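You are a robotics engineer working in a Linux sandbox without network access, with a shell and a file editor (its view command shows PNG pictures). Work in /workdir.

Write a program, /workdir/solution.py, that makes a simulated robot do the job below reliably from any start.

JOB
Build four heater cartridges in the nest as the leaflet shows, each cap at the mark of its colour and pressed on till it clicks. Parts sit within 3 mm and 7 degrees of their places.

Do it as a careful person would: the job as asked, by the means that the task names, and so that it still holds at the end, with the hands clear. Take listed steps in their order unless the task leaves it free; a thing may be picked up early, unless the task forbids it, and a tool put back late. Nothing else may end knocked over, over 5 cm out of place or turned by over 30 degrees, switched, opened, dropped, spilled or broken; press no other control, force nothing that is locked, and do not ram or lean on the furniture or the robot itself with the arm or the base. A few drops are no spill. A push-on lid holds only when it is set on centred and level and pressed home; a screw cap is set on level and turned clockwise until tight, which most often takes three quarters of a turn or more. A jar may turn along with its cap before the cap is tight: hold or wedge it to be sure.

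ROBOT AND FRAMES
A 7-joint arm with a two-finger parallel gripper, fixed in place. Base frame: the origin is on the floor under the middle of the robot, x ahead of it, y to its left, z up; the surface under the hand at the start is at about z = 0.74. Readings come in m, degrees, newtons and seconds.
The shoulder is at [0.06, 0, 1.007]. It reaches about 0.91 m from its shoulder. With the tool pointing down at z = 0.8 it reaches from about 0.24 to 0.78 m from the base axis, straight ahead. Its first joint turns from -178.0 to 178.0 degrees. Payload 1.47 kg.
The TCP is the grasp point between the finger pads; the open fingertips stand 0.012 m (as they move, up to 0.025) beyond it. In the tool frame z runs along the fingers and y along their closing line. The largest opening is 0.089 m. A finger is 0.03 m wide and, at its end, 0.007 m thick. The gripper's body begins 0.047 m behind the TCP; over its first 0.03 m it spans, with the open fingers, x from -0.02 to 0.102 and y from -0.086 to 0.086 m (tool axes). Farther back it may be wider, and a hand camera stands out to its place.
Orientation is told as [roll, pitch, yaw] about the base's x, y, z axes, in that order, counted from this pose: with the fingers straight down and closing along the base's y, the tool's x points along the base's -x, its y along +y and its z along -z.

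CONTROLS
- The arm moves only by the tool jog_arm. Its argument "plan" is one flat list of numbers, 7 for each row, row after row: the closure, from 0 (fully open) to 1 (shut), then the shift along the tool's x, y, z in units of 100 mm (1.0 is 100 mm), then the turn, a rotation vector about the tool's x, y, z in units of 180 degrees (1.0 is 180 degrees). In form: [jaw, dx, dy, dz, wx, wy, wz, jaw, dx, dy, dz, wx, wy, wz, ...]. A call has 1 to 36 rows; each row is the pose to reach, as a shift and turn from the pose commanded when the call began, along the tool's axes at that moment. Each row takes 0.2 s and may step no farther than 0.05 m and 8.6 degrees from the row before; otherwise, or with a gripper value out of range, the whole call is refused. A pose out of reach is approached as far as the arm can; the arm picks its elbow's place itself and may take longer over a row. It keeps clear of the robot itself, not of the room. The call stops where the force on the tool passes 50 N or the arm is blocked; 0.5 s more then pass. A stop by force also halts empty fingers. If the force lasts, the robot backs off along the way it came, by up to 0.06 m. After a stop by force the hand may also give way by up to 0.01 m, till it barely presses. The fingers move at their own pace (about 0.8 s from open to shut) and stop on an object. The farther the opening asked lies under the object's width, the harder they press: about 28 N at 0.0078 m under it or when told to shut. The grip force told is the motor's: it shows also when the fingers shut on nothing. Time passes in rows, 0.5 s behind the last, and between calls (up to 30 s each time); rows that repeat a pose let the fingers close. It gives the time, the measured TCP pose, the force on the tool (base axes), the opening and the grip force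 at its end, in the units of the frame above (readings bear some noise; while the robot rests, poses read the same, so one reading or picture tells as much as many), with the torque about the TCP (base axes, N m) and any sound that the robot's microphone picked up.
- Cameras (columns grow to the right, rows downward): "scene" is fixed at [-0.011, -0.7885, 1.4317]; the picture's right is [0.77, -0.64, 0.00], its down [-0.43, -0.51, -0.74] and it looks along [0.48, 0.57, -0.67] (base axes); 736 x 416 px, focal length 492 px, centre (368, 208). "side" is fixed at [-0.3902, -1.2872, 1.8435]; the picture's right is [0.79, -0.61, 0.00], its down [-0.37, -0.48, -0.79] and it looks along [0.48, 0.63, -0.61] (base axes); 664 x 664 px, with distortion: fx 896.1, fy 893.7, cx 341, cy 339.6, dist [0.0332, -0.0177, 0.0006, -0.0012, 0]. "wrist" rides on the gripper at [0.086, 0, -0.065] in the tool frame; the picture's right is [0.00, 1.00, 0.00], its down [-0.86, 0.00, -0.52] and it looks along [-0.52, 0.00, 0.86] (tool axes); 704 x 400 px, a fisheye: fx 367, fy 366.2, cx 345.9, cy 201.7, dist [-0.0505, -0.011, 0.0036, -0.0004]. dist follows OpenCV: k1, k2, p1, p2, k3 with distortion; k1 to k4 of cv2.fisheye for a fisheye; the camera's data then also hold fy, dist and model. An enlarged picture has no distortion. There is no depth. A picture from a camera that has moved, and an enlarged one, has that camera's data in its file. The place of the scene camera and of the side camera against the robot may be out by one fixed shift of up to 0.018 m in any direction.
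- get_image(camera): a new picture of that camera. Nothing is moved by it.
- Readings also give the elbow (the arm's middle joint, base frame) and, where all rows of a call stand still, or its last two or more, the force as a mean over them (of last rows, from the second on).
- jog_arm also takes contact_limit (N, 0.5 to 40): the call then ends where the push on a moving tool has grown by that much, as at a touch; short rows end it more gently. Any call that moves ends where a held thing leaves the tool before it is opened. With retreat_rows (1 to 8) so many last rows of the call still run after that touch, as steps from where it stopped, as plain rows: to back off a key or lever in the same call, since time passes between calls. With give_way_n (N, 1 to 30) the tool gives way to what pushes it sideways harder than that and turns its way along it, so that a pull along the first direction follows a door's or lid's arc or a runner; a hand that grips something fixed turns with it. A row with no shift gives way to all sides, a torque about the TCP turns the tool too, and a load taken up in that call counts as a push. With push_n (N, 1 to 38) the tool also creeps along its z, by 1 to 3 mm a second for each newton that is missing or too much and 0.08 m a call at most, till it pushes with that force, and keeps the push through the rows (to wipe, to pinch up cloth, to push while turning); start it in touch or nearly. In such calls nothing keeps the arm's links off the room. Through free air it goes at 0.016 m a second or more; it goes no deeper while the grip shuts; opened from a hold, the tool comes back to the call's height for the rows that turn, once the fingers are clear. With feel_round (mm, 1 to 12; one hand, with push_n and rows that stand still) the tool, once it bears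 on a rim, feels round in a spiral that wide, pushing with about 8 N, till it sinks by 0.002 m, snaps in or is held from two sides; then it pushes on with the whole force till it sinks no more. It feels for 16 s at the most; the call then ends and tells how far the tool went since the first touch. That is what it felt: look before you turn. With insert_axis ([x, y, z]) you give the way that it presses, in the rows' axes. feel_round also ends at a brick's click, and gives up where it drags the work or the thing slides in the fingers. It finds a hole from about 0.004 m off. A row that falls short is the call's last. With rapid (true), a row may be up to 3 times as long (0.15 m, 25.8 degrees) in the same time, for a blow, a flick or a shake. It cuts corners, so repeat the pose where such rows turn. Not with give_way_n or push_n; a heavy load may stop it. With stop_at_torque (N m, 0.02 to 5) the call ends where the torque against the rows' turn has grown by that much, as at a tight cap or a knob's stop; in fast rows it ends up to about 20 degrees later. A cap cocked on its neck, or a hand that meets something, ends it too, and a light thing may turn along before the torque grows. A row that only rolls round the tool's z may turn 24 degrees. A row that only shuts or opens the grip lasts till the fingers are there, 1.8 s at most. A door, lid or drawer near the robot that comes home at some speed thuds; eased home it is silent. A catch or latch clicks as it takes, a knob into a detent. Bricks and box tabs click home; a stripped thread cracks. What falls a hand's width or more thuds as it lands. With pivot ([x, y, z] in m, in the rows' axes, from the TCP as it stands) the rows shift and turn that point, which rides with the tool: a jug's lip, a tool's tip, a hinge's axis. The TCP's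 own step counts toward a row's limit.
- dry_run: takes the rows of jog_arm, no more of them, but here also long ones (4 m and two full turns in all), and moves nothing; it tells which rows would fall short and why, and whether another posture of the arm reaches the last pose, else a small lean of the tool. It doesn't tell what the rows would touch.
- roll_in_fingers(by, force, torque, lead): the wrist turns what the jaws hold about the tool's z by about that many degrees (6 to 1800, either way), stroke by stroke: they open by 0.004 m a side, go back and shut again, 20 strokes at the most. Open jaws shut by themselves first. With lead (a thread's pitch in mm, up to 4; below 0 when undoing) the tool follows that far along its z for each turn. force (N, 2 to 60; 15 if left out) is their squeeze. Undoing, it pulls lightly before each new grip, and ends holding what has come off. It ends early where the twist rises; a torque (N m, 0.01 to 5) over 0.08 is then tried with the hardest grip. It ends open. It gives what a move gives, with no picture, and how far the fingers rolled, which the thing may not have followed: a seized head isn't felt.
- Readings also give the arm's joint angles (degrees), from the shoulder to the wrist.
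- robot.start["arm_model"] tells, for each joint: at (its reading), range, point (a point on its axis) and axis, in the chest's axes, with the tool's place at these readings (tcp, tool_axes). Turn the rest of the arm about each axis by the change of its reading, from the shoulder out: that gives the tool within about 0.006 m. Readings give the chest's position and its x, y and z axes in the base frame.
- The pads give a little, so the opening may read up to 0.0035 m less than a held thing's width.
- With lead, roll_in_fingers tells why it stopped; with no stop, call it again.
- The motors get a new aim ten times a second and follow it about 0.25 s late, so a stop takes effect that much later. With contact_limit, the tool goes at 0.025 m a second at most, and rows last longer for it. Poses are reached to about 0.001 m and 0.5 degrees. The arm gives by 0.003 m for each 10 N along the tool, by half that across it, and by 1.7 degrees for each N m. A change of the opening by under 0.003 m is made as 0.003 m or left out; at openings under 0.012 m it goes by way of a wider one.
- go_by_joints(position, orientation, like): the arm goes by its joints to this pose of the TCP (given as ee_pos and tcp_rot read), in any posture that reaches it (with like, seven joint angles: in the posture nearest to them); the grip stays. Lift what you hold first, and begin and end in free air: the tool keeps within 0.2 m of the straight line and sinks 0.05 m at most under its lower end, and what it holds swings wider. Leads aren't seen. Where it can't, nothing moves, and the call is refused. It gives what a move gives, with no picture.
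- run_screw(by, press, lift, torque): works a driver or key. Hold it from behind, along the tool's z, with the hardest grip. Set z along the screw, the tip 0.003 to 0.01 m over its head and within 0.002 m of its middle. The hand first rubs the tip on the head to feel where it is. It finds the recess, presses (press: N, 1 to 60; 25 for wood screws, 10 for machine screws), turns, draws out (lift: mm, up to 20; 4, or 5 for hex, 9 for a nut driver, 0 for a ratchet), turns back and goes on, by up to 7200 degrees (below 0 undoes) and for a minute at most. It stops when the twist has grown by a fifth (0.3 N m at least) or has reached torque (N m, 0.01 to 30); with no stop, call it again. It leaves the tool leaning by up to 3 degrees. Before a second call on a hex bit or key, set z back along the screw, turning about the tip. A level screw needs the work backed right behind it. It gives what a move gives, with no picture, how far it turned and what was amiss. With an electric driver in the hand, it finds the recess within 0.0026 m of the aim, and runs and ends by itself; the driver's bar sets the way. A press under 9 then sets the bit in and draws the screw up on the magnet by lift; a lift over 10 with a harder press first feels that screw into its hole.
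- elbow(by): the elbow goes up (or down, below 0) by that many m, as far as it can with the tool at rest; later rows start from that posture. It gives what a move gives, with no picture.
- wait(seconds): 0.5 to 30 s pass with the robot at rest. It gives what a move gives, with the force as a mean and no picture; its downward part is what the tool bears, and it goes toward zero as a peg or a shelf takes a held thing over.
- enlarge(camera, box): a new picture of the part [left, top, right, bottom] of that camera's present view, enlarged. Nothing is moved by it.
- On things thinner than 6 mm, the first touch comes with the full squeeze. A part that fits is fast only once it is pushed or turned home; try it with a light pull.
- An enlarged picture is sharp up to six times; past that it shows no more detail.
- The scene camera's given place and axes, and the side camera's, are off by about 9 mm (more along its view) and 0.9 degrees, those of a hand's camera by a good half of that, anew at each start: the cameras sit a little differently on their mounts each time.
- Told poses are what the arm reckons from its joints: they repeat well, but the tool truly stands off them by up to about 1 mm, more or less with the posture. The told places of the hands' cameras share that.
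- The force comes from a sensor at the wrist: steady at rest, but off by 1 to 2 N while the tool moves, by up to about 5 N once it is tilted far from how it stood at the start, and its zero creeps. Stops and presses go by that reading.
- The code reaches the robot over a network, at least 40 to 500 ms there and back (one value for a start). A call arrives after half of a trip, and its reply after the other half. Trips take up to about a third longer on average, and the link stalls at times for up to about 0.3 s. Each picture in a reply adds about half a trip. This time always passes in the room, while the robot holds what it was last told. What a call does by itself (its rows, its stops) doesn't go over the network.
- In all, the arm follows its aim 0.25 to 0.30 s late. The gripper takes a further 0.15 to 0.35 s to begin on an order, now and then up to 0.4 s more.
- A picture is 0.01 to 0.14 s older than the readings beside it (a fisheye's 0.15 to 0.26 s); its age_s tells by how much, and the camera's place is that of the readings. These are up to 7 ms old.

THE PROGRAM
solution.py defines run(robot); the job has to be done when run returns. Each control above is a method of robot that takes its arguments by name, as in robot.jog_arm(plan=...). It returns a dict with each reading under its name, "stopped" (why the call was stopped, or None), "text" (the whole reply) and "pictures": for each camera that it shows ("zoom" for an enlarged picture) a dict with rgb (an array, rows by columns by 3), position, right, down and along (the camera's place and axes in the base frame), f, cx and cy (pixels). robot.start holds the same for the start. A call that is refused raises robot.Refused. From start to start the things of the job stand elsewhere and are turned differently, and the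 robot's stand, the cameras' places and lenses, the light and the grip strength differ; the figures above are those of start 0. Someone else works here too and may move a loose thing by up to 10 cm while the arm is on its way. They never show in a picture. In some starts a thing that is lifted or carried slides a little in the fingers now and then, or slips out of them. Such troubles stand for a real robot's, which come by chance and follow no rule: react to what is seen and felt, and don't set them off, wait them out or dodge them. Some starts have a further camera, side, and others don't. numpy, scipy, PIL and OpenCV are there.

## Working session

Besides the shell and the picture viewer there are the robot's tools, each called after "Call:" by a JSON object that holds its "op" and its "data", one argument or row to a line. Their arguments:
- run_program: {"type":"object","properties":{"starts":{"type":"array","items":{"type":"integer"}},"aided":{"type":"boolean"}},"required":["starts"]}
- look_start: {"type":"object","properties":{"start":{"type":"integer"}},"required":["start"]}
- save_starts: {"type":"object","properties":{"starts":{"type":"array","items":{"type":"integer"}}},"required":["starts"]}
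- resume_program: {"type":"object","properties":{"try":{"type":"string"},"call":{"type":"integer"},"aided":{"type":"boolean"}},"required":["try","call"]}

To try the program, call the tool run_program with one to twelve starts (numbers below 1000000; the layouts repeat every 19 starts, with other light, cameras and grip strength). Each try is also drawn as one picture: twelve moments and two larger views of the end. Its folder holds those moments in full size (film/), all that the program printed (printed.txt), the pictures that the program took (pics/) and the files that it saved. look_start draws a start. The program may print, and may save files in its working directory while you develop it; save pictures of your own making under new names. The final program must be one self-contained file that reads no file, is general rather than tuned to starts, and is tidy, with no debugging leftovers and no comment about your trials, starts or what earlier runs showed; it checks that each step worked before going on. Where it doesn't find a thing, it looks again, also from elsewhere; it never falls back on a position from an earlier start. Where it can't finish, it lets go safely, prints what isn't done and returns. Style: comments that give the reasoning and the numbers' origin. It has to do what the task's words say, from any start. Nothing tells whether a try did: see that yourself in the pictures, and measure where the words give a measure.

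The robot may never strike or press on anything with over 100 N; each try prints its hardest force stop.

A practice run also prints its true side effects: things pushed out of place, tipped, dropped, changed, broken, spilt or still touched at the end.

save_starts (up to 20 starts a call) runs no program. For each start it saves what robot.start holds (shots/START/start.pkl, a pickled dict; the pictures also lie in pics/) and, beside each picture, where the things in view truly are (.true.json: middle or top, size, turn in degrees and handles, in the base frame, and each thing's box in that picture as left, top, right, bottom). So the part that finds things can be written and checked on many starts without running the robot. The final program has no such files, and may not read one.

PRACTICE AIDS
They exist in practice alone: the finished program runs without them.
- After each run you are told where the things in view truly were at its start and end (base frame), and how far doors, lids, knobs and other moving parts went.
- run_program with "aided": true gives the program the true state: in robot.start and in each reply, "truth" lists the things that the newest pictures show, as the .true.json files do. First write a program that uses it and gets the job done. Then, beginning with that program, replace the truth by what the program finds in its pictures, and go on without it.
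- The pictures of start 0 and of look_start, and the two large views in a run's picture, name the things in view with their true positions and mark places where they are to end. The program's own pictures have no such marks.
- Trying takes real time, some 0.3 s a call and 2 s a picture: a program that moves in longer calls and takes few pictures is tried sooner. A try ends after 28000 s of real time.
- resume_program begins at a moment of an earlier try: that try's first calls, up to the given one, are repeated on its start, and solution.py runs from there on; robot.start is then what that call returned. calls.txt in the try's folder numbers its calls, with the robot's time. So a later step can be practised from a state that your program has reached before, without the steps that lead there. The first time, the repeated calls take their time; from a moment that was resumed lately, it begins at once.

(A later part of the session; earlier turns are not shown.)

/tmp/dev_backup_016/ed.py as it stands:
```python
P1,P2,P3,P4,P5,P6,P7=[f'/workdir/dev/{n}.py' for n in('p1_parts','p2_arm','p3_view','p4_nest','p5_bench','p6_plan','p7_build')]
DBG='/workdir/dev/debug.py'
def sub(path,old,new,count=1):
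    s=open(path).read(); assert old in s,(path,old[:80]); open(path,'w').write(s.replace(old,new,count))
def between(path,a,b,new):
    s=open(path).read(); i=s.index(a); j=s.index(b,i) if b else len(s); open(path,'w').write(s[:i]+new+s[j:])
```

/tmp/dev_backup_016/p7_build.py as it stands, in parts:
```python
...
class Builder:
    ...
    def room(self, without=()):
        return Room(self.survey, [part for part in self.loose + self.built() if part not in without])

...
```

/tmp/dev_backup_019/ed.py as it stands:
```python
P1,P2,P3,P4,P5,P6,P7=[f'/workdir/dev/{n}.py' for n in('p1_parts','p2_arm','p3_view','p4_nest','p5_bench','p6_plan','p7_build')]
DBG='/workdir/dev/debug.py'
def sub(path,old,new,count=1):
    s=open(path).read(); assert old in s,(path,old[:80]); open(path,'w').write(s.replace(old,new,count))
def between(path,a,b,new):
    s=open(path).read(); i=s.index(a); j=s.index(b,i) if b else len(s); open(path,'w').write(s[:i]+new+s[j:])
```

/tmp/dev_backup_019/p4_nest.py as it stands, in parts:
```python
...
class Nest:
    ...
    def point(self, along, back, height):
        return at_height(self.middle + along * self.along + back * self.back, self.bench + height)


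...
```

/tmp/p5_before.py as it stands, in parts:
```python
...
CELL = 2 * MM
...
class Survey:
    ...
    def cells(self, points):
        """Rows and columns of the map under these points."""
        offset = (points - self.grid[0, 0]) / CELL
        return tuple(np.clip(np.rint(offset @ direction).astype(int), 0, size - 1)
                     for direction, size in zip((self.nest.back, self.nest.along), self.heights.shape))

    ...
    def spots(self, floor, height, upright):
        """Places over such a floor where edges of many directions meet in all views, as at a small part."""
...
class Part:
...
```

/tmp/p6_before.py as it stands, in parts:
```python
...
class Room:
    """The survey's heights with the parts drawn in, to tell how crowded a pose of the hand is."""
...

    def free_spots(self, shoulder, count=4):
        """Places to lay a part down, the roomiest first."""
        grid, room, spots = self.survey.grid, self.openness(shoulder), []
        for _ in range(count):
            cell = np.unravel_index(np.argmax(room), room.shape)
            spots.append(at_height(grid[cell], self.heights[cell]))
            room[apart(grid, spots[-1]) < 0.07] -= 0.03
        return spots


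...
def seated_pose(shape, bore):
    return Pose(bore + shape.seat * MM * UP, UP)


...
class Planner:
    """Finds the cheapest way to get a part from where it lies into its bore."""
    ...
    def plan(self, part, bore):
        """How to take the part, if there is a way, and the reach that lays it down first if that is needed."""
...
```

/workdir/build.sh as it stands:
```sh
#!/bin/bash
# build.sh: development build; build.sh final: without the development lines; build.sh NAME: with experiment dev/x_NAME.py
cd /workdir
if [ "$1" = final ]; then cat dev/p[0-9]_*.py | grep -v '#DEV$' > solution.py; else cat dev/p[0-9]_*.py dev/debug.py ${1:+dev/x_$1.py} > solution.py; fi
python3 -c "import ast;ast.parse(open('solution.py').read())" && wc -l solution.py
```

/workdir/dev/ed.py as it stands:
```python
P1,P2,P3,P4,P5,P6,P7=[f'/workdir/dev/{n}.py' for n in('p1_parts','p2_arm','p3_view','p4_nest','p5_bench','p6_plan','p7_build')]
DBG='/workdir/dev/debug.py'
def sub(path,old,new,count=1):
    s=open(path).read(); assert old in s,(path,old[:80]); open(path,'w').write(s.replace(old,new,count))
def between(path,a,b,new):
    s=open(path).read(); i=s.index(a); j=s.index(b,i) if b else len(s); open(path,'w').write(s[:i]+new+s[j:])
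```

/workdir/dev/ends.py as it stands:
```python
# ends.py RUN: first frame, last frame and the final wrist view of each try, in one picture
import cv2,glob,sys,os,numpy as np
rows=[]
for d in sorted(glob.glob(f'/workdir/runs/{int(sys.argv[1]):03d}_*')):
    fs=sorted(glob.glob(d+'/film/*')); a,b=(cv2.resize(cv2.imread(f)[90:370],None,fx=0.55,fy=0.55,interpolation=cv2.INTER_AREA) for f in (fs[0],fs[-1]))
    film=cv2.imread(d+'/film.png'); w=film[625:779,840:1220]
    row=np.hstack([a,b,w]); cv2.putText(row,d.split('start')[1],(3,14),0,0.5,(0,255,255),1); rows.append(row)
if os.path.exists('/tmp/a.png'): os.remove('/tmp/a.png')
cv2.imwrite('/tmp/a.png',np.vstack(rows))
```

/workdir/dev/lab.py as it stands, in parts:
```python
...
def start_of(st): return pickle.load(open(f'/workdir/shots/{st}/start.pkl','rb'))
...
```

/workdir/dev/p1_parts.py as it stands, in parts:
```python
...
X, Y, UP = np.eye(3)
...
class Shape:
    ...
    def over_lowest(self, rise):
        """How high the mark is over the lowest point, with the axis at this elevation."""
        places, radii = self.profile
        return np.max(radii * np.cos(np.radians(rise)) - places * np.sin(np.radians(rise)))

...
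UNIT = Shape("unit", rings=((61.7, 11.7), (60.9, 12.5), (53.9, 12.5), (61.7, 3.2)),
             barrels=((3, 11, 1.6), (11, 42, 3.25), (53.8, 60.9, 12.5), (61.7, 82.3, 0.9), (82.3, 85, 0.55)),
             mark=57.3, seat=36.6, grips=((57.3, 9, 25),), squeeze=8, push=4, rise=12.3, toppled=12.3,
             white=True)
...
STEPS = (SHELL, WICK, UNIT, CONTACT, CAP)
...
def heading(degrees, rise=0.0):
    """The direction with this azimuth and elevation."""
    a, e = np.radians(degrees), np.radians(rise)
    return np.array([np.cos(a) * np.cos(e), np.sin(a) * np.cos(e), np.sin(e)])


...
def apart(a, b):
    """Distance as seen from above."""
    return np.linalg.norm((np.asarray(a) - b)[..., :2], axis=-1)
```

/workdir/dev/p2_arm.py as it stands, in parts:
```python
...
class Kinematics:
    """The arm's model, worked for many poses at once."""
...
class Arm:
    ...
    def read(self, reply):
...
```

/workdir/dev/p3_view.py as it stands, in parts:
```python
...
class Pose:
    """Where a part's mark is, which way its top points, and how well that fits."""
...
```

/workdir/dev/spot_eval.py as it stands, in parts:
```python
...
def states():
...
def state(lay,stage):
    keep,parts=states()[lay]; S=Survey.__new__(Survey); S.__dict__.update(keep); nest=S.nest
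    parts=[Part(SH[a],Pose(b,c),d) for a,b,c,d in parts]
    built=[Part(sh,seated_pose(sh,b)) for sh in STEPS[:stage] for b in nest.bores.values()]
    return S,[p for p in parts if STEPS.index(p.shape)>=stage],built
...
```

```bash
cd /workdir && python3 - <<'E'
exec(open('/workdir/dev/ed.py').read())
sub(P6,'''    def free_spots(self, shoulder, count=4):
        """Places to lay a part down, the roomiest first."""''','''    def free_spots(self, shoulder, count=5):
        """Places to lay a part down, the best first and spread over the bench."""''')
sub(P6,"room[apart(grid, spots[-1]) < 0.07] -= 0.03","room[apart(grid, spots[-1]) < 0.12] -= 0.04")
E
cat > dev/lay_eval.py <<'E'
# lay_eval.py old|new: plans for all units, and for toppled parts on the mat
import sys; which=sys.argv[1]; sys.argv=sys.argv[:1]+['x']
exec(open('dev/spot_eval.py').read())
if which=='old': exec(open('/tmp/p6_before.py').read())
res={}
for lay in sorted(states()):
    model=Kinematics(start_of(lay)); out=[]
    S,loose,built=state(lay,2); nest=S.nest; edge=CELL*ndimage.distance_transform_edt(~S.floor)
    def desc(pick,laying):
        if not pick: return 'NONE'
        if not laying: return f'{pick.cost:.1f}'
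        spot=laying.p+laying.R@laying.hold.p; c=S.cells(spot)
        extra=15*max(0.2-edge[c],0)*(not S.trays[c])*(which=='new')
        return f"{pick.cost:.1f}+L{laying.cost-extra:.1f}{'T' if S.trays[c] else 'e%.0f'%(100*edge[c])}"
    for colour in reversed(nest.bores):
        for part in [p for p in loose if p.shape is UNIT]:
            pick,laying=Planner(model,S,[q for q in loose+built if q is not part],[]).plan(part,nest.bores[colour])
            if pick: break
        if laying or not pick: out.append('U '+desc(pick,laying))
        loose.remove(part); built.append(Part(UNIT,seated_pose(UNIT,nest.bores[colour])))
    rng=np.random.default_rng(lay)
    for stage,rise in ((0,0),(1,0),(3,-22),(3,-90),(4,0),(4,-90)):
        shape=STEPS[stage]; S,loose,built=state(lay,stage); room=Room(S,loose+built)
        free=CELL*ndimage.distance_transform_edt(S.mat&(room.heights<nest.bench+1e-3))
        while True:
            spot=nest.point(rng.uniform(-.25,.3),rng.uniform(-.2,.12),0)
            if free[S.cells(spot)]>0.045: break
        part=Part(shape,Pose(spot+shape.over_lowest(rise)*UP,heading(rng.uniform(0,360),rise)))
        t=time.time(); pick,laying=Planner(model,S,loose+built,[]).plan(part,list(nest.bores.values())[0])
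        out.append(f"{shape.name[:2]}{rise} {desc(pick,laying)}")
    print(lay,which,' | '.join(out),f'{time.time()-t:.0f}s',flush=True)
E
(python3 dev/lay_eval.py old > /tmp/lay_old.txt 2>&1 &) ; timeout 570 python3 dev/lay_eval.py new > /tmp/lay_new.txt 2>&1; sort -n -s /tmp/lay_old.txt /tmp/lay_new.txt
```

```text
0 old U 1.6+L0.9e15 | sh0 3.0+L1.8e8 | wi0 0.8+L1.4e35 | co-22 1.6+L9.4e15 | co-90 2.2+L13.0e8 | ca0 2.5+L2.2e34 | ca-90 3.6+L12.8e8 3s
0 new U 1.6+L0.9T | sh0 3.0+L1.9e35 | wi0 0.8+L1.4e37 | co-22 1.6+L9.4e36 | co-90 2.2+L13.0T | ca0 2.5+L2.1e37 | ca-90 3.6+L12.8e36 3s
1 old U 0.4+L1.3e13 | sh0 1.7+L0.8e13 | wi0 1.5+L2.1e13 | co-22 0.1+L9.4T | co-90 3.1+L13.0e13 | ca0 1.2+L2.4T | ca-90 0.7+L16.3T 3s
1 new U 0.4+L1.3T | sh0 1.7+L1.1e38 | wi0 1.5+L1.4T | co-22 0.1+L8.9e38 | co-90 3.1+L13.0T | ca0 1.2+L2.4T | ca-90 0.7+L16.3T 3s
2 old U 1.0+L0.9e8 | sh0 0.2+L2.6e15 | wi0 1.3+L1.9e8 | co-22 3.7+L5.8e8 | co-90 2.1+L14.1e8 | ca0 1.0+L1.7e8 | ca-90 3.9+L12.4e8 3s
2 new U 1.0+L0.9T | sh0 1.0+L2.0e31 | wi0 0.4+L3.3e36 | co-22 3.7+L5.9T | co-90 2.1+L14.1T | ca0 1.0+L1.8T | ca-90 3.9+L12.4e36 3s
3 old U 1.4+L0.9T | U 1.5+L0.9T | sh0 1.4+L0.8e8 | wi0 1.8+L1.4e15 | co-22 3.4+L7.2T | co-90 2.1+L14.1T | ca0 0.6+L2.3e15 | ca-90 2.5+L12.8e8 3s
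3 new U 1.4+L0.9T | U 1.5+L0.9T | sh0 1.4+L0.8e36 | wi0 1.8+L1.4e41 | co-22 3.4+L7.2T | co-90 2.1+L14.1T | ca0 0.6+L2.3e20 | ca-90 2.5+L12.8e20 3s
4 old U 2.2+L0.9e8 | U 2.3+L1.7e8 | U 1.3+L0.9e8 | sh0 1.0+L1.2e8 | wi0 0.9+L2.3e8 | co-22 2.8+L5.1e8 | co-90 2.4+L13.0e8 | ca0 1.7+L1.7e8 | ca-90 3.9+L12.8e8 3s
4 new U 2.2+L1.2T | U 2.3+L1.7e15 | U 1.3+L1.3T | sh0 1.0+L1.2e15 | wi0 0.9+L2.1e12 | co-22 2.1+L6.6T | co-90 2.4+L13.0e15 | ca0 1.1+L2.4T | ca-90 3.9+L13.1T 3s
5 old U 3.0+L2.6e8 | U 1.0+L0.9T | U 1.3+L0.9T | sh0 0.0+L2.6e8 | wi0 1.7+L3.8e15 | co-22 3.7+L7.3T | co-90 2.1+L14.1T | ca0 1.5+L1.6e35 | ca-90 0.5+L16.0e8 2s
5 new U 3.0+L2.5e39 | U 1.0+L0.9T | U 1.3+L0.9T | sh0 0.0+L2.6e35 | wi0 0.4+L4.7T | co-22 3.7+L8.2T | co-90 2.1+L14.1T | ca0 1.5+L1.6e35 | ca-90 0.5+L16.0e39 3s
6 old U 4.6+L2.1e8 | sh0 1.4+L0.8e11 | wi0 1.7+L1.7e11 | co-22 3.0+L6.0e8 | co-90 2.9+L13.0e11 | ca0 0.7+L1.6e11 | ca-90 3.6+L12.8e8 3s
6 new U 4.6+L1.7T | sh0 1.4+L1.2e36 | wi0 1.5+L2.3T | co-22 3.0+L5.9T | co-90 2.9+L13.0T | ca0 0.7+L1.6T | ca-90 3.6+L12.9T 3s
7 old U 0.9+L0.9T | U 0.6+L1.4e36 | sh0 3.4+L1.8e8 | wi0 2.1+L3.8e15 | co-22 2.4+L8.2T | co-90 2.3+L14.1T | ca0 1.1+L2.5e8 | ca-90 3.7+L12.4e8 3s
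7 new U 0.9+L0.9T | U 0.6+L1.4e36 | sh0 3.4+L2.1e43 | wi0 3.8+L2.2T | co-22 2.4+L8.2T | co-90 2.3+L14.1T | ca0 1.1+L2.4T | ca-90 3.7+L12.4T 4s
8 old U 1.1+L0.9e13 | sh0 1.2+L1.1e35 | wi0 2.1+L1.4e8 | co-22 2.2+L10.5e8 | co-90 2.2+L14.1e13 | ca0 1.8+L2.2e8 | ca-90 3.2+L12.8e13 3s
8 new U 1.1+L0.9T | sh0 1.2+L1.2e35 | wi0 2.1+L1.4e34 | co-22 2.2+L10.8e34 | co-90 2.2+L14.1T | ca0 1.8+L2.1e34 | ca-90 3.2+L12.8e35 3s
9 old U 2.0+L0.9T | sh0 0.5+L2.5e9 | wi0 1.8+L1.7e11 | co-22 3.8+L5.8T | co-90 2.9+L13.0e11 | ca0 0.4+L1.5T | ca-90 2.8+L12.8e8 3s
9 new U 2.0+L0.9T | sh0 0.5+L2.1e36 | wi0 1.7+L1.6T | co-22 3.8+L5.8T | co-90 2.9+L13.0T | ca0 0.4+L1.5T | ca-90 2.8+L13.2T 4s
10 old U 0.9+L1.1T | U 0.9+L0.9T | sh0 1.6+L0.8e13 | wi0 3.6+L1.8e13 | co-22 3.1+L5.1T | co-90 2.2+L13.0e13 | ca0 0.1+L2.4T | ca-90 3.2+L12.7T 3s
10 new U 0.9+L1.1e35 | U 0.9+L0.9T | sh0 1.3+L1.4e34 | wi0 2.8+L1.9e34 | co-22 3.1+L5.1T | co-90 2.2+L13.0T | ca0 0.0+L2.3e34 | ca-90 3.2+L12.5e34 4s
11 old U 1.7+L0.9e8 | sh0 0.7+L1.2e14 | wi0 1.0+L1.4e14 | co-22 4.5+L5.8e8 | co-90 2.6+L13.0e8 | ca0 0.3+L2.3e14 | ca-90 3.2+L12.8e8 3s
11 new U 1.7+L0.9T | sh0 0.7+L1.1e34 | wi0 1.0+L1.5e34 | co-22 2.8+L7.4T | co-90 2.6+L13.0T | ca0 1.2+L1.5T | ca-90 3.2+L12.8T 3s
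12 old sh0 0.4+L3.6e8 | wi0 2.2+L1.6e15 | co-22 0.1+L8.8T | co-90 2.3+L14.1e9 | ca0 0.8+L2.4T | ca-90 3.3+L12.8e9 3s
12 new sh0 0.4+L3.8e36 | wi0 2.2+L1.4T | co-22 0.1+L9.1T | co-90 2.3+L14.1T | ca0 1.4+L1.9T | ca-90 3.3+L12.8T 4s
13 old U 1.7+L0.9e8 | U 1.8+L0.9e18 | sh0 1.1+L1.8e8 | wi0 0.5+L3.4e14 | co-22 0.2+L8.3e14 | co-90 2.0+L14.1e8 | ca0 1.1+L3.4e8 | ca-90 2.7+L12.8e8 3s
13 new U 1.7+L0.9e33 | U 1.8+L0.9e26 | sh0 1.1+L1.9e26 | wi0 0.5+L3.2e26 | co-22 0.2+L8.2e26 | co-90 2.0+L14.1e35 | ca0 1.1+L3.5e26 | ca-90 2.7+L12.8e33 3s
14 old U 0.2+L1.8e13 | U 2.6+L0.9T | U 0.8+L0.9T | sh0 1.4+L0.9e15 | wi0 0.9+L1.5T | co-22 2.9+L9.3T | co-90 2.1+L14.1e13 | ca0 0.1+L2.1T | ca-90 3.3+L12.8e13 3s
14 new U 0.2+L1.9T | U 2.6+L0.9T | U 0.8+L1.0T | sh0 1.4+L0.9e15 | wi0 0.9+L2.3e32 | co-22 4.3+L8.2T | co-90 2.1+L14.1T | ca0 0.1+L2.0T | ca-90 3.3+L12.9T 4s
15 old U 2.3+L1.5T | U 0.0+L1.3T | sh0 3.4+L1.4e13 | wi0 2.0+L1.8e15 | co-22 2.5+L5.8T | co-90 3.0+L13.4T | ca0 0.9+L1.5T | ca-90 3.2+L12.9T 3s
15 new U 2.3+L1.8T | U 0.0+L1.3T | sh0 3.4+L1.2e35 | wi0 1.0+L2.4T | co-22 2.5+L5.8T | co-90 3.0+L13.4T | ca0 0.9+L1.5T | ca-90 3.2+L13.0T 4s
16 old sh0 0.1+L3.2e12 | wi0 1.0+L2.0e12 | co-22 4.0+L3.4e8 | co-90 3.0+L13.0e10 | ca0 1.8+L1.7e10 | ca-90 2.7+L12.8e12 3s
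17 old U 0.9+L0.9T | U 0.8+L0.9T | sh0 1.1+L1.4e7 | wi0 0.8+L2.6e7 | co-22 4.3+L5.1T | co-90 3.0+L13.0e9 | ca0 0.9+L1.5T | ca-90 2.7+L12.8e9 3s
```

```bash
cd /workdir; sed -i 's/^for lay in sorted(states()):/for lay in [int(x) for x in os.environ.get("L","").split()] or sorted(states()):/' dev/lay_eval.py && L="16 17 18" python3 dev/lay_eval.py new; tail -1 /tmp/lay_old.txt; cat dev/x_drops.py; echo ------; cat dev/x_scatter.py; cat sumlog.sh
```

```text
16 new sh0 1.0+L2.5e36 | wi0 1.0+L1.5e36 | co-22 4.0+L3.4T | co-90 3.0+L13.0T | ca0 1.8+L2.2T | ca-90 2.7+L13.1T 3s
17 new U 0.9+L0.9T | U 0.8+L0.9T | sh0 0.7+L1.5e35 | wi0 0.8+L2.2e35 | co-22 4.3+L5.1T | co-90 3.0+L13.0T | ca0 0.9+L1.5T | ca-90 2.7+L12.8T 3s
18 new U 1.7+L0.9T | sh0 0.6+L1.1e16 | wi0 2.1+L4.3e12 | co-22 3.8+L6.0T | co-90 2.8+L13.0T | ca0 0.1+L2.4T | ca-90 2.9+L12.9T 3s
18 old U 1.7+L0.9e8 | sh0 0.6+L1.3e14 | wi0 1.6+L4.5e8 | co-22 3.8+L5.9e8 | co-90 2.8+L13.0e6 | ca0 0.1+L2.6e8 | ca-90 2.9+L12.8e8 3s

# experiment: let parts fall on their way to the nest
_rng = np.random.default_rng()
def _drop(self, colour, share):
    arm = self.arm; shape = self.held.shape; bore = self.nest.bores[colour]
    z = Room(self.survey, self.known()).ceiling + 0.02 + shape.below + _rng.uniform(0, 0.03) + (arm.p[2] - self.pose_in_hand().p[2])
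    a = at_height(arm.p, z); b = at_height(bore, z)
    if share > 0.1: arm.move(a)
    else: a = arm.p; b = a + 0.03 * UP
    end = a + share * (b - a)
    poses = arm.line(end, arm.R, (arm.p, arm.R)); step = (end - a) / len(poses) * (share < 0.9)
    rows = arm.rows(poses); arm.opening = self.hold.width + 4 * MM
    rows = np.array(rows + arm.rows([(end + step * min(i, 2), arm.R) for i in (1, 2, 3)])).reshape(-1, 7)
    rows[-5:, 0] = rows[-1, 0]
    arm.read(arm.robot.jog_arm(plan=rows.ravel().tolist()))
    print('DROPPED', shape.name, round(share, 2), arm.p.round(3))
    arm.set_opening(max(self.hold.width - shape.squeeze * MM, 0))
_insert = Builder.insert
_DONE = set()
def _insert2(self, colour):
    key = (self.held.shape.name, colour)
    if key not in _DONE and _rng.uniform() < 0.35:
        _DONE.add(key)
        _drop(self, colour, min(_rng.uniform(0.1, 1.1), 1)); self.expect_held()
    return _insert(self, colour)
Builder.insert = _insert2
------

# experiment: let every part fall on its way to the nest, then survey
_rng = np.random.default_rng()
def _drop(self, colour, share):
    arm = self.arm; shape = self.held.shape; bore = self.nest.bores[colour]
    z = self.room().ceiling + 0.02 + shape.below + _rng.uniform(0, 0.03) + (arm.p[2] - self.pose_in_hand().p[2])
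    a = at_height(arm.p, z); b = at_height(bore, z)
    if share > 0.1: arm.move(a)
    else: a = arm.p; b = a + 0.03 * UP
    end = a + share * (b - a)
    poses = arm.line(end, arm.R, (arm.p, arm.R)); step = (end - a) / len(poses) * (share < 0.9)
    rows = arm.rows(poses); arm.opening = self.hold.width + 4 * MM
    rows = np.array(rows + arm.rows([(end + step * min(i, 2), arm.R) for i in (1, 2, 3)])).reshape(-1, 7)
    rows[-5:, 0] = rows[-1, 0]
    arm.read(arm.robot.jog_arm(plan=rows.ravel().tolist()))
    print('DROPPED', shape.name, round(share, 2), arm.p.round(3))
    arm.set_opening(max(self.hold.width - shape.squeeze * MM, 0))
def _build(self):
    self.find_the_nest()
    for shape in _rng.permutation(np.array(STEPS, object)):
        for part in [p for p in self.loose if p.shape is shape][:3]:
            try:
                if shape is UNIT and not self.inspect(part): continue
                colour = _rng.choice(list(self.nest.bores))
                pick, laying = self.planner([part]).plan(part, self.nest.bores[colour])
                self.pick(part, pick); _drop(self, colour, _rng.uniform(0, 1)); self.held = None
                self.arm.move(at_height(self.arm.p, 0.93))
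            except Trouble as t:
                print('trouble', t); self.held = None; self.arm.set_opening(self.arm.gap + 0.01); self.arm.move(at_height(self.arm.p, 0.93))
        _SH.append(('mark', shape.name, None))
        self.look_over_bench()
Builder.build = _build
#!/bin/bash
# brief of run logs: troubles with the lines before them
for d in "$@"; do for f in /workdir/runs/$d*/log.txt; do echo "== $(basename $(dirname $f))"; grep -n -B${B:-2} -E "looking again|Not done|given up|Stopped|STOP|thud|while putting|Traceback" $f | grep -v "^--" | cut -c1-${W:-165}; done; done
```

```bash
cd /workdir && ./build.sh drops && wc -l solution.py
```

```text
2110 solution.py
2110 solution.py
```

Call:
{"op": "run_program", "data": {
  "starts": [0,4,8,13,16,5],
  "aided": true
}}

```text
start 0: the program ran to its end; ended at 2361 s after 1436 calls; force stops 0; side effects: none; picture: runs/045_start0/film.png
truly, at the start (base frame, m): large shell middle [0.473, 0.223, 0.775], turned -97.0 degrees; large wick middle [0.397, 0.232, 0.766], turned -97.0 degrees; large unit middle [0.435, -0.156, 0.75], turned -172.0 degrees; brass contact middle [0.359, -0.436, 0.75], turned -90.0 degrees; large shell middle [0.47, 0.169, 0.775], turned -97.0 degrees; large wick middle [0.387, 0.179, 0.766], turned -97.0 degrees; large unit middle [0.375, -0.304, 0.75], turned -101.0 degrees; brass contact middle [0.351, -0.49, 0.75], turned -90.0 degrees; large shell middle [0.456, 0.116, 0.775], turned -97.0 degrees; large wick middle [0.378, 0.126, 0.766], turned -97.0 degrees; large unit middle [0.408, -0.235, 0.75], turned 43.0 degrees; brass contact middle [0.355, -0.544, 0.75], turned -90.0 degrees; large shell middle [0.455, 0.062, 0.775], turned -97.0 degrees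; large wick middle [0.378, 0.072, 0.766], turned -97.0 degrees; large unit middle [0.561, -0.306, 0.75], turned 179.0 degrees; brass contact middle [0.356, -0.598, 0.75], turned -90.0 degrees
truly, at the end (base frame, m): large shell middle [0.493, -0.093, 0.777], turned 158.0 degrees; large wick middle [0.493, -0.21, 0.77], turned -167.0 degrees; large unit middle [0.493, -0.093, 0.792], turned 99.0 degrees; brass contact middle [0.493, -0.209, 0.817], turned -61.0 degrees; large shell middle [0.493, -0.152, 0.777], turned -77.0 degrees; large wick middle [0.494, -0.152, 0.77], turned -151.0 degrees; large unit middle [0.493, -0.21, 0.792], turned -122.0 degrees; brass contact middle [0.493, -0.267, 0.817], turned -137.0 degrees; large shell middle [0.493, -0.267, 0.777], turned 97.0 degrees; large wick middle [0.493, -0.093, 0.77], turned -125.0 degrees; large unit middle [0.494, -0.152, 0.792], turned 171.0 degrees; brass contact middle [0.493, -0.093, 0.817], turned -120.0 degrees; large shell middle [0.493, -0.209, 0.777], turned 53.0 degrees; large wick middle [0.493, -0.267, 0.77], turned -130.0 degrees; large unit middle [0.493, -0.267, 0.792], turned 69.0 degrees; brass contact middle [0.494, -0.152, 0.817], turned -56.0 degrees
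8 red contact: the contact is not in the fingers; looking again
All four cartridges are built. [2239s cpu 376s 503 MB]

start 4: the program ran to its end; ended at 2662 s after 1374 calls; force stops 0; side effects: none; picture: runs/045_start4/film.png
truly, at the start (base frame, m): large shell middle [0.196, 0.724, 0.775], turned -27.0 degrees; large wick middle [0.162, 0.656, 0.766], turned -27.0 degrees; large unit middle [0.834, 0.306, 0.75], turned 97.0 degrees; brass contact middle [0.532, 0.165, 0.75], turned -50.0 degrees; large shell middle [0.246, 0.703, 0.775], turned -27.0 degrees; large wick middle [0.208, 0.628, 0.766], turned -27.0 degrees; large unit middle [0.852, 0.254, 0.75], turned 55.0 degrees; brass contact middle [0.56, 0.118, 0.75], turned -50.0 degrees; large shell middle [0.291, 0.673, 0.775], turned -27.0 degrees; large wick middle [0.256, 0.602, 0.766], turned -27.0 degrees; large unit middle [0.653, 0.373, 0.75], turned 82.0 degrees; brass contact middle [0.599, 0.08, 0.75], turned -50.0 degrees; large shell middle [0.342, 0.654, 0.775], turned -27.0 degrees; large wick middle [0.307, 0.584, 0.766], turned -27.0 degrees; large unit middle [0.571, 0.473, 0.75], turned 19.0 degrees; brass contact middle [0.634, 0.039, 0.75], turned -50.0 degrees
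truly, at the end (base frame, m): large shell middle [0.414, 0.495, 0.777], turned 97.0 degrees; large wick middle [0.455, 0.454, 0.77], turned -55.0 degrees; large unit middle [0.456, 0.454, 0.792], turned 127.0 degrees; brass contact middle [0.538, 0.373, 0.817], turned -31.0 degrees; large shell middle [0.455, 0.454, 0.777], turned -56.0 degrees; large wick middle [0.497, 0.413, 0.77], turned -101.0 degrees; large unit middle [0.538, 0.373, 0.792], turned 167.0 degrees; brass contact middle [0.497, 0.413, 0.817], turned -21.0 degrees; large shell middle [0.538, 0.373, 0.777], turned -79.0 degrees; large wick middle [0.414, 0.496, 0.77], turned -55.0 degrees; large unit middle [0.414, 0.495, 0.792], turned 51.0 degrees; brass contact middle [0.415, 0.495, 0.817], turned -11.0 degrees; large shell middle [0.497, 0.413, 0.777], turned -57.0 degrees; large wick middle [0.537, 0.373, 0.77], turned -42.0 degrees; large unit middle [0.497, 0.413, 0.792], turned 129.0 degrees; brass contact middle [0.456, 0.455, 0.817], turned -1.0 degrees
9 yellow cap: the cap is not in the fingers; looking again
All four cartridges are built. [2340s cpu 354s 549 MB]

start 8: the program ran to its end; ended at 2063 s after 1148 calls; force stops 0; side effects: none; picture: runs/045_start8/film.png
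truly, at the start (base frame, m): large shell middle [0.443, 0.268, 0.775], turned -81.0 degrees; large wick middle [0.367, 0.256, 0.766], turned -81.0 degrees; large unit middle [0.314, -0.121, 0.75], turned 48.0 degrees; brass contact middle [0.394, -0.349, 0.75], turned -91.0 degrees; large shell middle [0.454, 0.215, 0.775], turned -81.0 degrees; large wick middle [0.371, 0.202, 0.766], turned -81.0 degrees; large unit middle [0.38, -0.229, 0.75], turned 147.0 degrees; brass contact middle [0.386, -0.403, 0.75], turned -91.0 degrees; large shell middle [0.455, 0.16, 0.775], turned -81.0 degrees; large wick middle [0.378, 0.148, 0.766], turned -81.0 degrees; large unit middle [0.726, -0.54, 0.75], turned -160.0 degrees; brass contact middle [0.39, -0.457, 0.75], turned -91.0 degrees; large shell middle [0.47, 0.108, 0.775], turned -81.0 degrees; large wick middle [0.392, 0.096, 0.766], turned -81.0 degrees; large unit middle [0.567, -0.639, 0.75], turned 112.0 degrees; brass contact middle [0.391, -0.511, 0.75], turned -91.0 degrees
truly, at the end (base frame, m): large shell middle [0.493, -0.217, 0.777], turned -131.0 degrees; large wick middle [0.493, -0.043, 0.77], turned -131.0 degrees; large unit middle [0.494, -0.217, 0.792], turned 94.0 degrees; brass contact middle [0.494, -0.043, 0.817], turned -157.0 degrees; large shell middle [0.493, -0.159, 0.777], turned -11.0 degrees; large wick middle [0.493, -0.102, 0.77], turned -81.0 degrees; large unit middle [0.493, -0.043, 0.792], turned -32.0 degrees; brass contact middle [0.493, -0.102, 0.817], turned -51.0 degrees; large shell middle [0.493, -0.101, 0.777], turned -113.0 degrees; large wick middle [0.493, -0.159, 0.77], turned -123.0 degrees; large unit middle [0.493, -0.102, 0.792], turned -100.0 degrees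; brass contact middle [0.493, -0.159, 0.817], turned -60.0 degrees; large shell middle [0.493, -0.043, 0.777], turned -101.0 degrees; large wick middle [0.494, -0.217, 0.77], turned -138.0 degrees; large unit middle [0.493, -0.159, 0.792], turned 156.0 degrees; brass contact middle [0.494, -0.217, 0.817], turned -59.0 degrees
6 yellow cap: the cap is no longer where it was seen; looking again
All four cartridges are built. [1848s cpu 245s 480 MB]

start 13: the program ran to its end; ended at 1565 s after 1121 calls; force stops 0; side effects: none; picture: runs/045_start13/film.png
truly, at the start (base frame, m): large shell middle [0.433, 0.169, 0.775], turned -84.0 degrees; large wick middle [0.357, 0.161, 0.766], turned -84.0 degrees; large unit middle [0.586, -0.038, 0.75], turned -104.0 degrees; brass contact middle [0.321, -0.379, 0.75], turned -87.0 degrees; large shell middle [0.442, 0.116, 0.775], turned -84.0 degrees; large wick middle [0.358, 0.107, 0.766], turned -84.0 degrees; large unit middle [0.495, -0.449, 0.75], turned 31.0 degrees; brass contact middle [0.316, -0.434, 0.75], turned -87.0 degrees; large shell middle [0.44, 0.061, 0.775], turned -84.0 degrees; large wick middle [0.362, 0.053, 0.766], turned -84.0 degrees; large unit middle [0.551, -0.284, 0.75], turned -46.0 degrees; brass contact middle [0.324, -0.487, 0.75], turned -87.0 degrees; large shell middle [0.452, 0.008, 0.775], turned -84.0 degrees; large wick middle [0.375, 0.0, 0.766], turned -84.0 degrees; large unit middle [0.655, -0.506, 0.75], turned 85.0 degrees; brass contact middle [0.328, -0.541, 0.75], turned -87.0 degrees
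truly, at the end (base frame, m): large shell middle [0.493, -0.151, 0.777], turned -103.0 degrees; large wick middle [0.493, -0.209, 0.77], turned -140.0 degrees; large unit middle [0.493, -0.151, 0.792], turned 32.0 degrees; brass contact middle [0.493, -0.209, 0.817], turned -58.0 degrees; large shell middle [0.493, -0.209, 0.777], turned -153.0 degrees; large wick middle [0.493, -0.093, 0.77], turned 119.0 degrees; large unit middle [0.493, -0.209, 0.792], turned -38.0 degrees; brass contact middle [0.493, -0.094, 0.817], turned -40.0 degrees; large shell middle [0.493, -0.267, 0.777], turned -117.0 degrees; large wick middle [0.493, -0.151, 0.77], turned -116.0 degrees; large unit middle [0.493, -0.093, 0.792], turned -156.0 degrees; brass contact middle [0.494, -0.267, 0.817], turned -57.0 degrees; large shell middle [0.493, -0.093, 0.777], turned -88.0 degrees; large wick middle [0.493, -0.267, 0.77], turned -109.0 degrees; large unit middle [0.493, -0.267, 0.792], turned 72.0 degrees; brass contact middle [0.493, -0.151, 0.817], turned -48.0 degrees
6 red cap: the cap is not in the fingers; looking again
All four cartridges are built. [1560s cpu 266s 491 MB]

start 16: the program ran to its end; ended at 1419 s after 965 calls; force stops 0; side effects: none; picture: runs/045_start16/film.png
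truly, at the start (base frame, m): large shell middle [0.205, 0.595, 0.775], turned -16.0 degrees; large wick middle [0.184, 0.521, 0.766], turned -16.0 degrees; large unit middle [0.555, 0.364, 0.75], turned -158.0 degrees; brass contact middle [0.595, 0.063, 0.75], turned -41.0 degrees; large shell middle [0.258, 0.583, 0.775], turned -16.0 degrees; large wick middle [0.235, 0.503, 0.766], turned -16.0 degrees; large unit middle [0.51, 0.165, 0.75], turned 122.0 degrees; brass contact middle [0.631, 0.023, 0.75], turned -41.0 degrees; large shell middle [0.308, 0.562, 0.775], turned -16.0 degrees; large wick middle [0.287, 0.486, 0.766], turned -16.0 degrees; large unit middle [0.824, 0.273, 0.75], turned -86.0 degrees; brass contact middle [0.675, -0.009, 0.75], turned -41.0 degrees; large shell middle [0.362, 0.553, 0.775], turned -16.0 degrees; large wick middle [0.341, 0.478, 0.766], turned -16.0 degrees; large unit middle [0.67, 0.298, 0.75], turned -159.0 degrees; brass contact middle [0.717, -0.043, 0.75], turned -41.0 degrees
truly, at the end (base frame, m): large shell middle [0.45, 0.389, 0.777], turned -55.0 degrees; large wick middle [0.532, 0.307, 0.77], turned 151.0 degrees; large unit middle [0.491, 0.348, 0.792], turned -88.0 degrees; brass contact middle [0.449, 0.389, 0.817], turned -10.0 degrees; large shell middle [0.491, 0.348, 0.777], turned -46.0 degrees; large wick middle [0.449, 0.389, 0.77], turned -37.0 degrees; large unit middle [0.573, 0.266, 0.792], turned -148.0 degrees; brass contact middle [0.573, 0.266, 0.817], turned -10.0 degrees; large shell middle [0.573, 0.266, 0.777], turned -56.0 degrees; large wick middle [0.491, 0.348, 0.77], turned -37.0 degrees; large unit middle [0.532, 0.307, 0.792], turned 12.0 degrees; brass contact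 middle [0.532, 0.308, 0.817], turned -9.0 degrees; large shell middle [0.532, 0.307, 0.777], turned -47.0 degrees; large wick middle [0.573, 0.266, 0.77], turned -45.0 degrees; large unit middle [0.45, 0.389, 0.792], turned 57.0 degrees; brass contact middle [0.49, 0.348, 0.817], turned 0.0 degrees
5 yellow cap: the cap is not in the fingers; looking again
All four cartridges are built. [1355s cpu 181s 464 MB]

start 5: the program ran to its end; ended at 2333 s after 1409 calls; force stops 0; side effects: none; picture: runs/045_start5/film.png
truly, at the start (base frame, m): large shell middle [0.454, 0.34, 0.775], turned -76.0 degrees; large wick middle [0.38, 0.322, 0.766], turned -76.0 degrees; large unit middle [0.591, -0.09, 0.75], turned 87.0 degrees; brass contact middle [0.353, -0.276, 0.75], turned -97.0 degrees; large shell middle [0.47, 0.289, 0.775], turned -76.0 degrees; large wick middle [0.388, 0.269, 0.766], turned -76.0 degrees; large unit middle [0.683, -0.423, 0.75], turned 116.0 degrees; brass contact middle [0.339, -0.329, 0.75], turned -97.0 degrees; large shell middle [0.475, 0.234, 0.775], turned -76.0 degrees; large wick middle [0.399, 0.216, 0.766], turned -76.0 degrees; large unit middle [0.559, -0.164, 0.75], turned -32.0 degrees; brass contact middle [0.337, -0.383, 0.75], turned -97.0 degrees; large shell middle [0.494, 0.183, 0.775], turned -76.0 degrees; large wick middle [0.418, 0.165, 0.766], turned -76.0 degrees; large unit middle [0.375, -0.568, 0.75], turned -53.0 degrees; brass contact middle [0.331, -0.437, 0.75], turned -97.0 degrees
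truly, at the end (base frame, m): large shell middle [0.493, 0.007, 0.777], turned -118.0 degrees; large wick middle [0.493, -0.051, 0.77], turned -146.0 degrees; large unit middle [0.494, 0.007, 0.792], turned -156.0 degrees; brass contact middle [0.493, 0.007, 0.817], turned -59.0 degrees; large shell middle [0.493, -0.109, 0.777], turned -115.0 degrees; large wick middle [0.493, 0.007, 0.77], turned 93.0 degrees; large unit middle [0.493, -0.168, 0.792], turned 43.0 degrees; brass contact middle [0.493, -0.109, 0.817], turned 3.0 degrees; large shell middle [0.493, -0.051, 0.777], turned 133.0 degrees; large wick middle [0.493, -0.11, 0.77], turned -114.0 degrees; large unit middle [0.493, -0.051, 0.792], turned 110.0 degrees; brass contact middle [0.493, -0.168, 0.817], turned -67.0 degrees; large shell middle [0.493, -0.167, 0.777], turned -115.0 degrees; large wick middle [0.493, -0.167, 0.77], turned -149.0 degrees; large unit middle [0.493, -0.109, 0.792], turned 110.0 degrees; brass contact middle [0.493, -0.051, 0.817], turned -47.0 degrees
11 yellow cap: the cap did not stay where it was laid; looking again
All four cartridges are built. [2173s cpu 329s 545 MB]
```

```bash
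cd /workdir; for f in runs/045_*/log.txt; do echo "== $f drops $(grep -c DROPPED $f) lays $(grep -c ' lay ' $f) rakes $(grep -c '^rake\| rake ' $f)"; grep -E "looking again|Not done|given up|Stopped|STOP|while putting|Traceback|on the way|detour" $f | grep -v "not in the fingers" | cut -c1-150; done; python3 dev/ends.py 45
```

```text
== runs/045_start0/log.txt drops 7 lays 16 rakes 0
    STOP 2302.7 stopped in row 2: the held thing left the tool; the commanded pose is now the measured one
== runs/045_start13/log.txt drops 4 lays 7 rakes 1
    detour [ 0.66 -0.49  0.81] [0.58 0.18 0.81]
    detour [ 0.56 -0.3   0.81] [0.5  0.32 0.81]
    STOP 1009.9 stopped in row 3: the held thing left the tool; the commanded pose is now the measured one
== runs/045_start16/log.txt drops 4 lays 4 rakes 0
    detour [0.8  0.26 0.81] [0.53 0.32 0.89]
    STOP 1143.7 stopped in row 2: the held thing left the tool; the commanded pose is now the measured one
== runs/045_start4/log.txt drops 7 lays 13 rakes 0
red shell: the shell is no longer where it was seen; looking again
== runs/045_start5/log.txt drops 7 lays 8 rakes 0
    STOP 447.9 stopped in row 3: the held thing left the tool; the commanded pose is now the measured one
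    STOP 449.8 stopped in row 3: the held thing left the tool; the commanded pose is now the measured one
    STOP 451.5 stopped in row 3: the held thing left the tool; the commanded pose is now the measured one
    STOP 453.3 stopped in row 3: the held thing left the tool; the commanded pose is now the measured one
    STOP 455.3 stopped in row 3: the held thing left the tool; the commanded pose is now the measured one
blue wick: the fingers closed on more than the wick; looking again
green wick: the wick is no longer where it was seen; looking again
    STOP 724.5 stopped in row 3: the held thing left the tool; the commanded pose is now the measured one
    STOP 924.6 stopped in row 3: the held thing left the tool; the commanded pose is now the measured one
    STOP 926.4 stopped in row 3: the held thing left the tool; the commanded pose is now the measured one
    STOP 928.3 stopped in row 3: the held thing left the tool; the commanded pose is now the measured one
    STOP 1051.2 stopped in row 3: the held thing left the tool; the commanded pose is now the measured one
    STOP 1053.5 stopped in row 3: the held thing left the tool; the commanded pose is now the measured one
    detour [0.46 0.01 0.89] [ 0.69 -0.42  0.81]
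    detour [ 0.69 -0.42  0.81] [0.44 0.22 0.81]
yellow cap: the cap did not stay where it was laid; looking again
== runs/045_start8/log.txt drops 4 lays 8 rakes 0
    detour [ 0.56 -0.62  0.81] [0.41 0.21 0.82]
    detour [ 0.72 -0.52  0.81] [ 0.51 -0.1   0.89]
yellow cap: the cap is no longer where it was seen; looking again
    STOP 2054.8 stopped in row 2: the held thing left the tool; the commanded pose is now the measured one
```

```bash
cd /workdir && grep -c detour runs/040_*/log.txt; grep -E " lay |DROPPED|rake" runs/045_start0/log.txt | cut -c1-150; echo; grep -n -B14 "closed on more" runs/045_start5/log.txt | cut -c1-170; grep -n -B8 -A6 "did not stay" runs/045_start5/log.txt | cut -c1-170
```

```text
runs/040_start4004/log.txt:3
runs/040_start4006/log.txt:0
runs/040_start4007/log.txt:1
runs/040_start4008/log.txt:0
runs/040_start4009/log.txt:0
runs/040_start4018/log.txt:1
DROPPED shell 0.8 [ 0.491 -0.282  0.909]
shell blue: at [ 0.5209 -0.1968  0.7844] [ 0.36 -0.93 -0.01] fit 0.60 tilt 60 [ 8.  0. 11.] cost 0.1 lay 1.1
shell blue: at [ 0.5981 -0.0325  0.74  ] [-0. -0. -1.] fit 0.57 tilt -120 [-46.   0.  42.] cost 1.1 lay 13.2
shell blue: at [0.4756 0.3361 0.7545] [ 0.86 -0.51 -0.01] fit 0.67 tilt 70 [16.  0. 13.] cost 0.6 lay 1.9
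DROPPED shell 0.65 [ 0.491 -0.204  0.915]
shell green: at [ 0.4549 -0.2028  0.7845] [-0.93 -0.36 -0.01] fit 0.53 tilt 60 [16.  0. 11.] cost 0.9 lay 1.1
shell green: at [0.6011 0.0865 0.74  ] [-0. -0. -1.] fit 0.71 tilt -120 [-46.   0.  42.] cost 1.1 lay 13.2
shell green: at [0.4771 0.3365 0.7553] [ 0.86 -0.5   0.01] fit 0.62 tilt 70 [12.  0. 13.] cost 0.4 lay 1.9
DROPPED shell 0.37 [ 0.484 -0.033  0.911]
shell yellow: at [0.5791 0.2303 0.7545] [-0.81  0.58 -0.  ] fit 0.76 tilt -60 [-16.   0.  11.] cost 1.1 lay 1.8
shell yellow: at [0.4678 0.1529 0.744 ] [-0. -0. -1.] fit 0.56 tilt 130 [41.  0. 50.] cost 0.3 lay 14.1
shell yellow: at [0.5975 0.0867 0.755 ] [ 1.   -0.    0.01] fit 0.71 tilt 60 [35.  0.  0.] cost 0.5 lay 1.4
DROPPED shell 0.97 [ 0.491 -0.084  0.905]
shell red: at [ 0.4864 -0.0371  0.7534] [ 0.04 -0.92 -0.39] fit 0.70 tilt -60 [-35.   0.   0.] cost 2.1 lay 4.0
shell red: at [ 0.6072 -0.0171  0.74  ] [-0. -0. -1.] fit 0.79 tilt -120 [-46.   0.  42.] cost 1.1 lay 13.2
shell red: at [0.4774 0.3412 0.7552] [ 0.87 -0.5   0.01] fit 0.64 tilt 70 [12.  0. 13.] cost 0.4 lay 1.9
DROPPED wick 0.29 [0.443 0.019 0.891]
unit red: at [ 0.4301 -0.1434  0.753 ] [-0.27  0.94  0.2 ] fit 0.52 tilt 180 [ 0.  0. 32.] cost 1.6 lay 0.9
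DROPPED contact 0.9 [ 0.478 -0.289  0.898]
contact blue: at [ 0.4616 -0.314   0.74  ] [-0. -0. -1.] fit 0.68 tilt -180 [-8.  2. 32.] cost 1.9 lay 15.1
contact blue: at [ 0.5972 -0.0303  0.7464] [-0.16 -0.93 -0.32] fit 0.47 tilt -70 [-18.   0.  18.] cost 2.1 lay 5.8
DROPPED contact 0.16 [ 0.398 -0.402  0.901]
contact red: at [ 0.3771 -0.5182  0.7504] [ 0.69  0.64 -0.32] fit 0.47 tilt -50 [-16.   0.  16.] cost 3.2 lay 3.4

57-  #27 t422 held shell fit 0.82 p [0.4909 0.007  0.8448] off-vertical 0.2 hand [-0.2 -0.2  7. ] 
58-  #28 t422 target bore fit 0.89 p [0.4911 0.0059 0.7706] off-vertical 0.0 
59-    lowered: short 0.3 aim-bore [-0.7 -0.4] err [0.4 0.5] f [-1.   0.5  5. ] False
60-  #29 t427 held shell fit 0.81 p [0.4909 0.006  0.8088] off-vertical 0.2 hand [-0.3 -0.2  7. ] 
61-  #30 t435 seated shell fit 0.87 p [0.491  0.0063 0.8086] off-vertical 0.0 off [-0.8  0.  -0. ]
62-    open? 58 178
63-wick blue: at [0.4171 0.1641 0.7886] [0. 0. 1.] fit 0.70 tilt -0 [ 0.  0. 10.] cost 0.0 
64-  #31 t441 pick wick fit 0.87 p [0.4168 0.1637 0.7895] off-vertical 0.0 
65-    STOP 447.9 stopped in row 3: the held thing left the tool; the commanded pose is now the measured one
66-    STOP 449.8 stopped in row 3: the held thing left the tool; the commanded pose is now the measured one
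67-    STOP 451.5 stopped in row 3: the held thing left the tool; the commanded pose is now the measured one
68-    STOP 453.3 stopped in row 3: the held thing left the tool; the commanded pose is now the measured one
69-    STOP 455.3 stopped in row 3: the held thing left the tool; the commanded pose is now the measured one
70-    grip 26.0 0.8 f [0.56 0.09 0.05]
71:blue wick: the fingers closed on more than the wick; looking again
302-  #146 t1990 seated cap fit 0.25 p [ 0.4908 -0.0539  0.8205] off-vertical 0.0 off [-0.9 -2.2  2.9]
303-  #147 t1990 seated cap fit 0.25 p [ 0.4914 -0.0541  0.8219] off-vertical 0.0 off [-0.3 -2.4  4.3]
304-  #148 t2048 inspect cap fit 0.85 p [ 0.3398 -0.1841  0.7406] off-vertical 180.0 
305-stock shell: wick: unit: contact: cap:0.85,0.68 13s nest [ 0.4916 -0.0807  0.7706] err [ -0.6   4.4  -4.5 -14.5  11.    5.9] mount [ 86.3  -0.  -64.7]
306-cap yellow: at [ 0.3398 -0.1841  0.7406] [-0. -0. -1.] fit 0.85 tilt -120 [-18.   0.  24.] cost 3.3 lay 12.8
307-  #149 t2062 pick cap fit 0.76 p [ 0.3405 -0.1856  0.7417] off-vertical 180.0 
308-    grip 33.3 27.2 f [-0.01 -0.7   1.  ]
309-  #150 t2091 inspect cap fit 0.16 p [0.4241 0.1943 0.7508] off-vertical 96.1 
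310:yellow cap: the cap did not stay where it was laid; looking again
311-  #151 t2100 seated cap fit 0.25 p [ 0.4904 -0.0541  0.8203] off-vertical 0.0 off [-1.3 -2.4  2.7]
312-  #152 t2100 seated cap fit 0.24 p [ 0.491  -0.0543  0.8222] off-vertical 0.0 off [-0.6 -2.6  4.6]
313-  #153 t2166 inspect cap fit 0.64 p [0.4015 0.2005 0.7614] off-vertical 89.9 
314-stock shell: wick: unit: contact: cap:0.64,0.68 25s nest [ 0.4916 -0.0807  0.7706] err [ -0.6   4.4  -4.5 -14.5  11.    5.9] mount [ 86.3  -0.  -64.7]
315-cap yellow: at [0.4015 0.2005 0.7614] [-0.5   0.87  0.  ] fit 0.64 tilt -60 [-6.  0. 15.] cost 0.8 lay 1.5
316-  #154 t2186 pick cap fit 0.67 p [0.4018 0.2011 0.7614] off-vertical 89.9 
```

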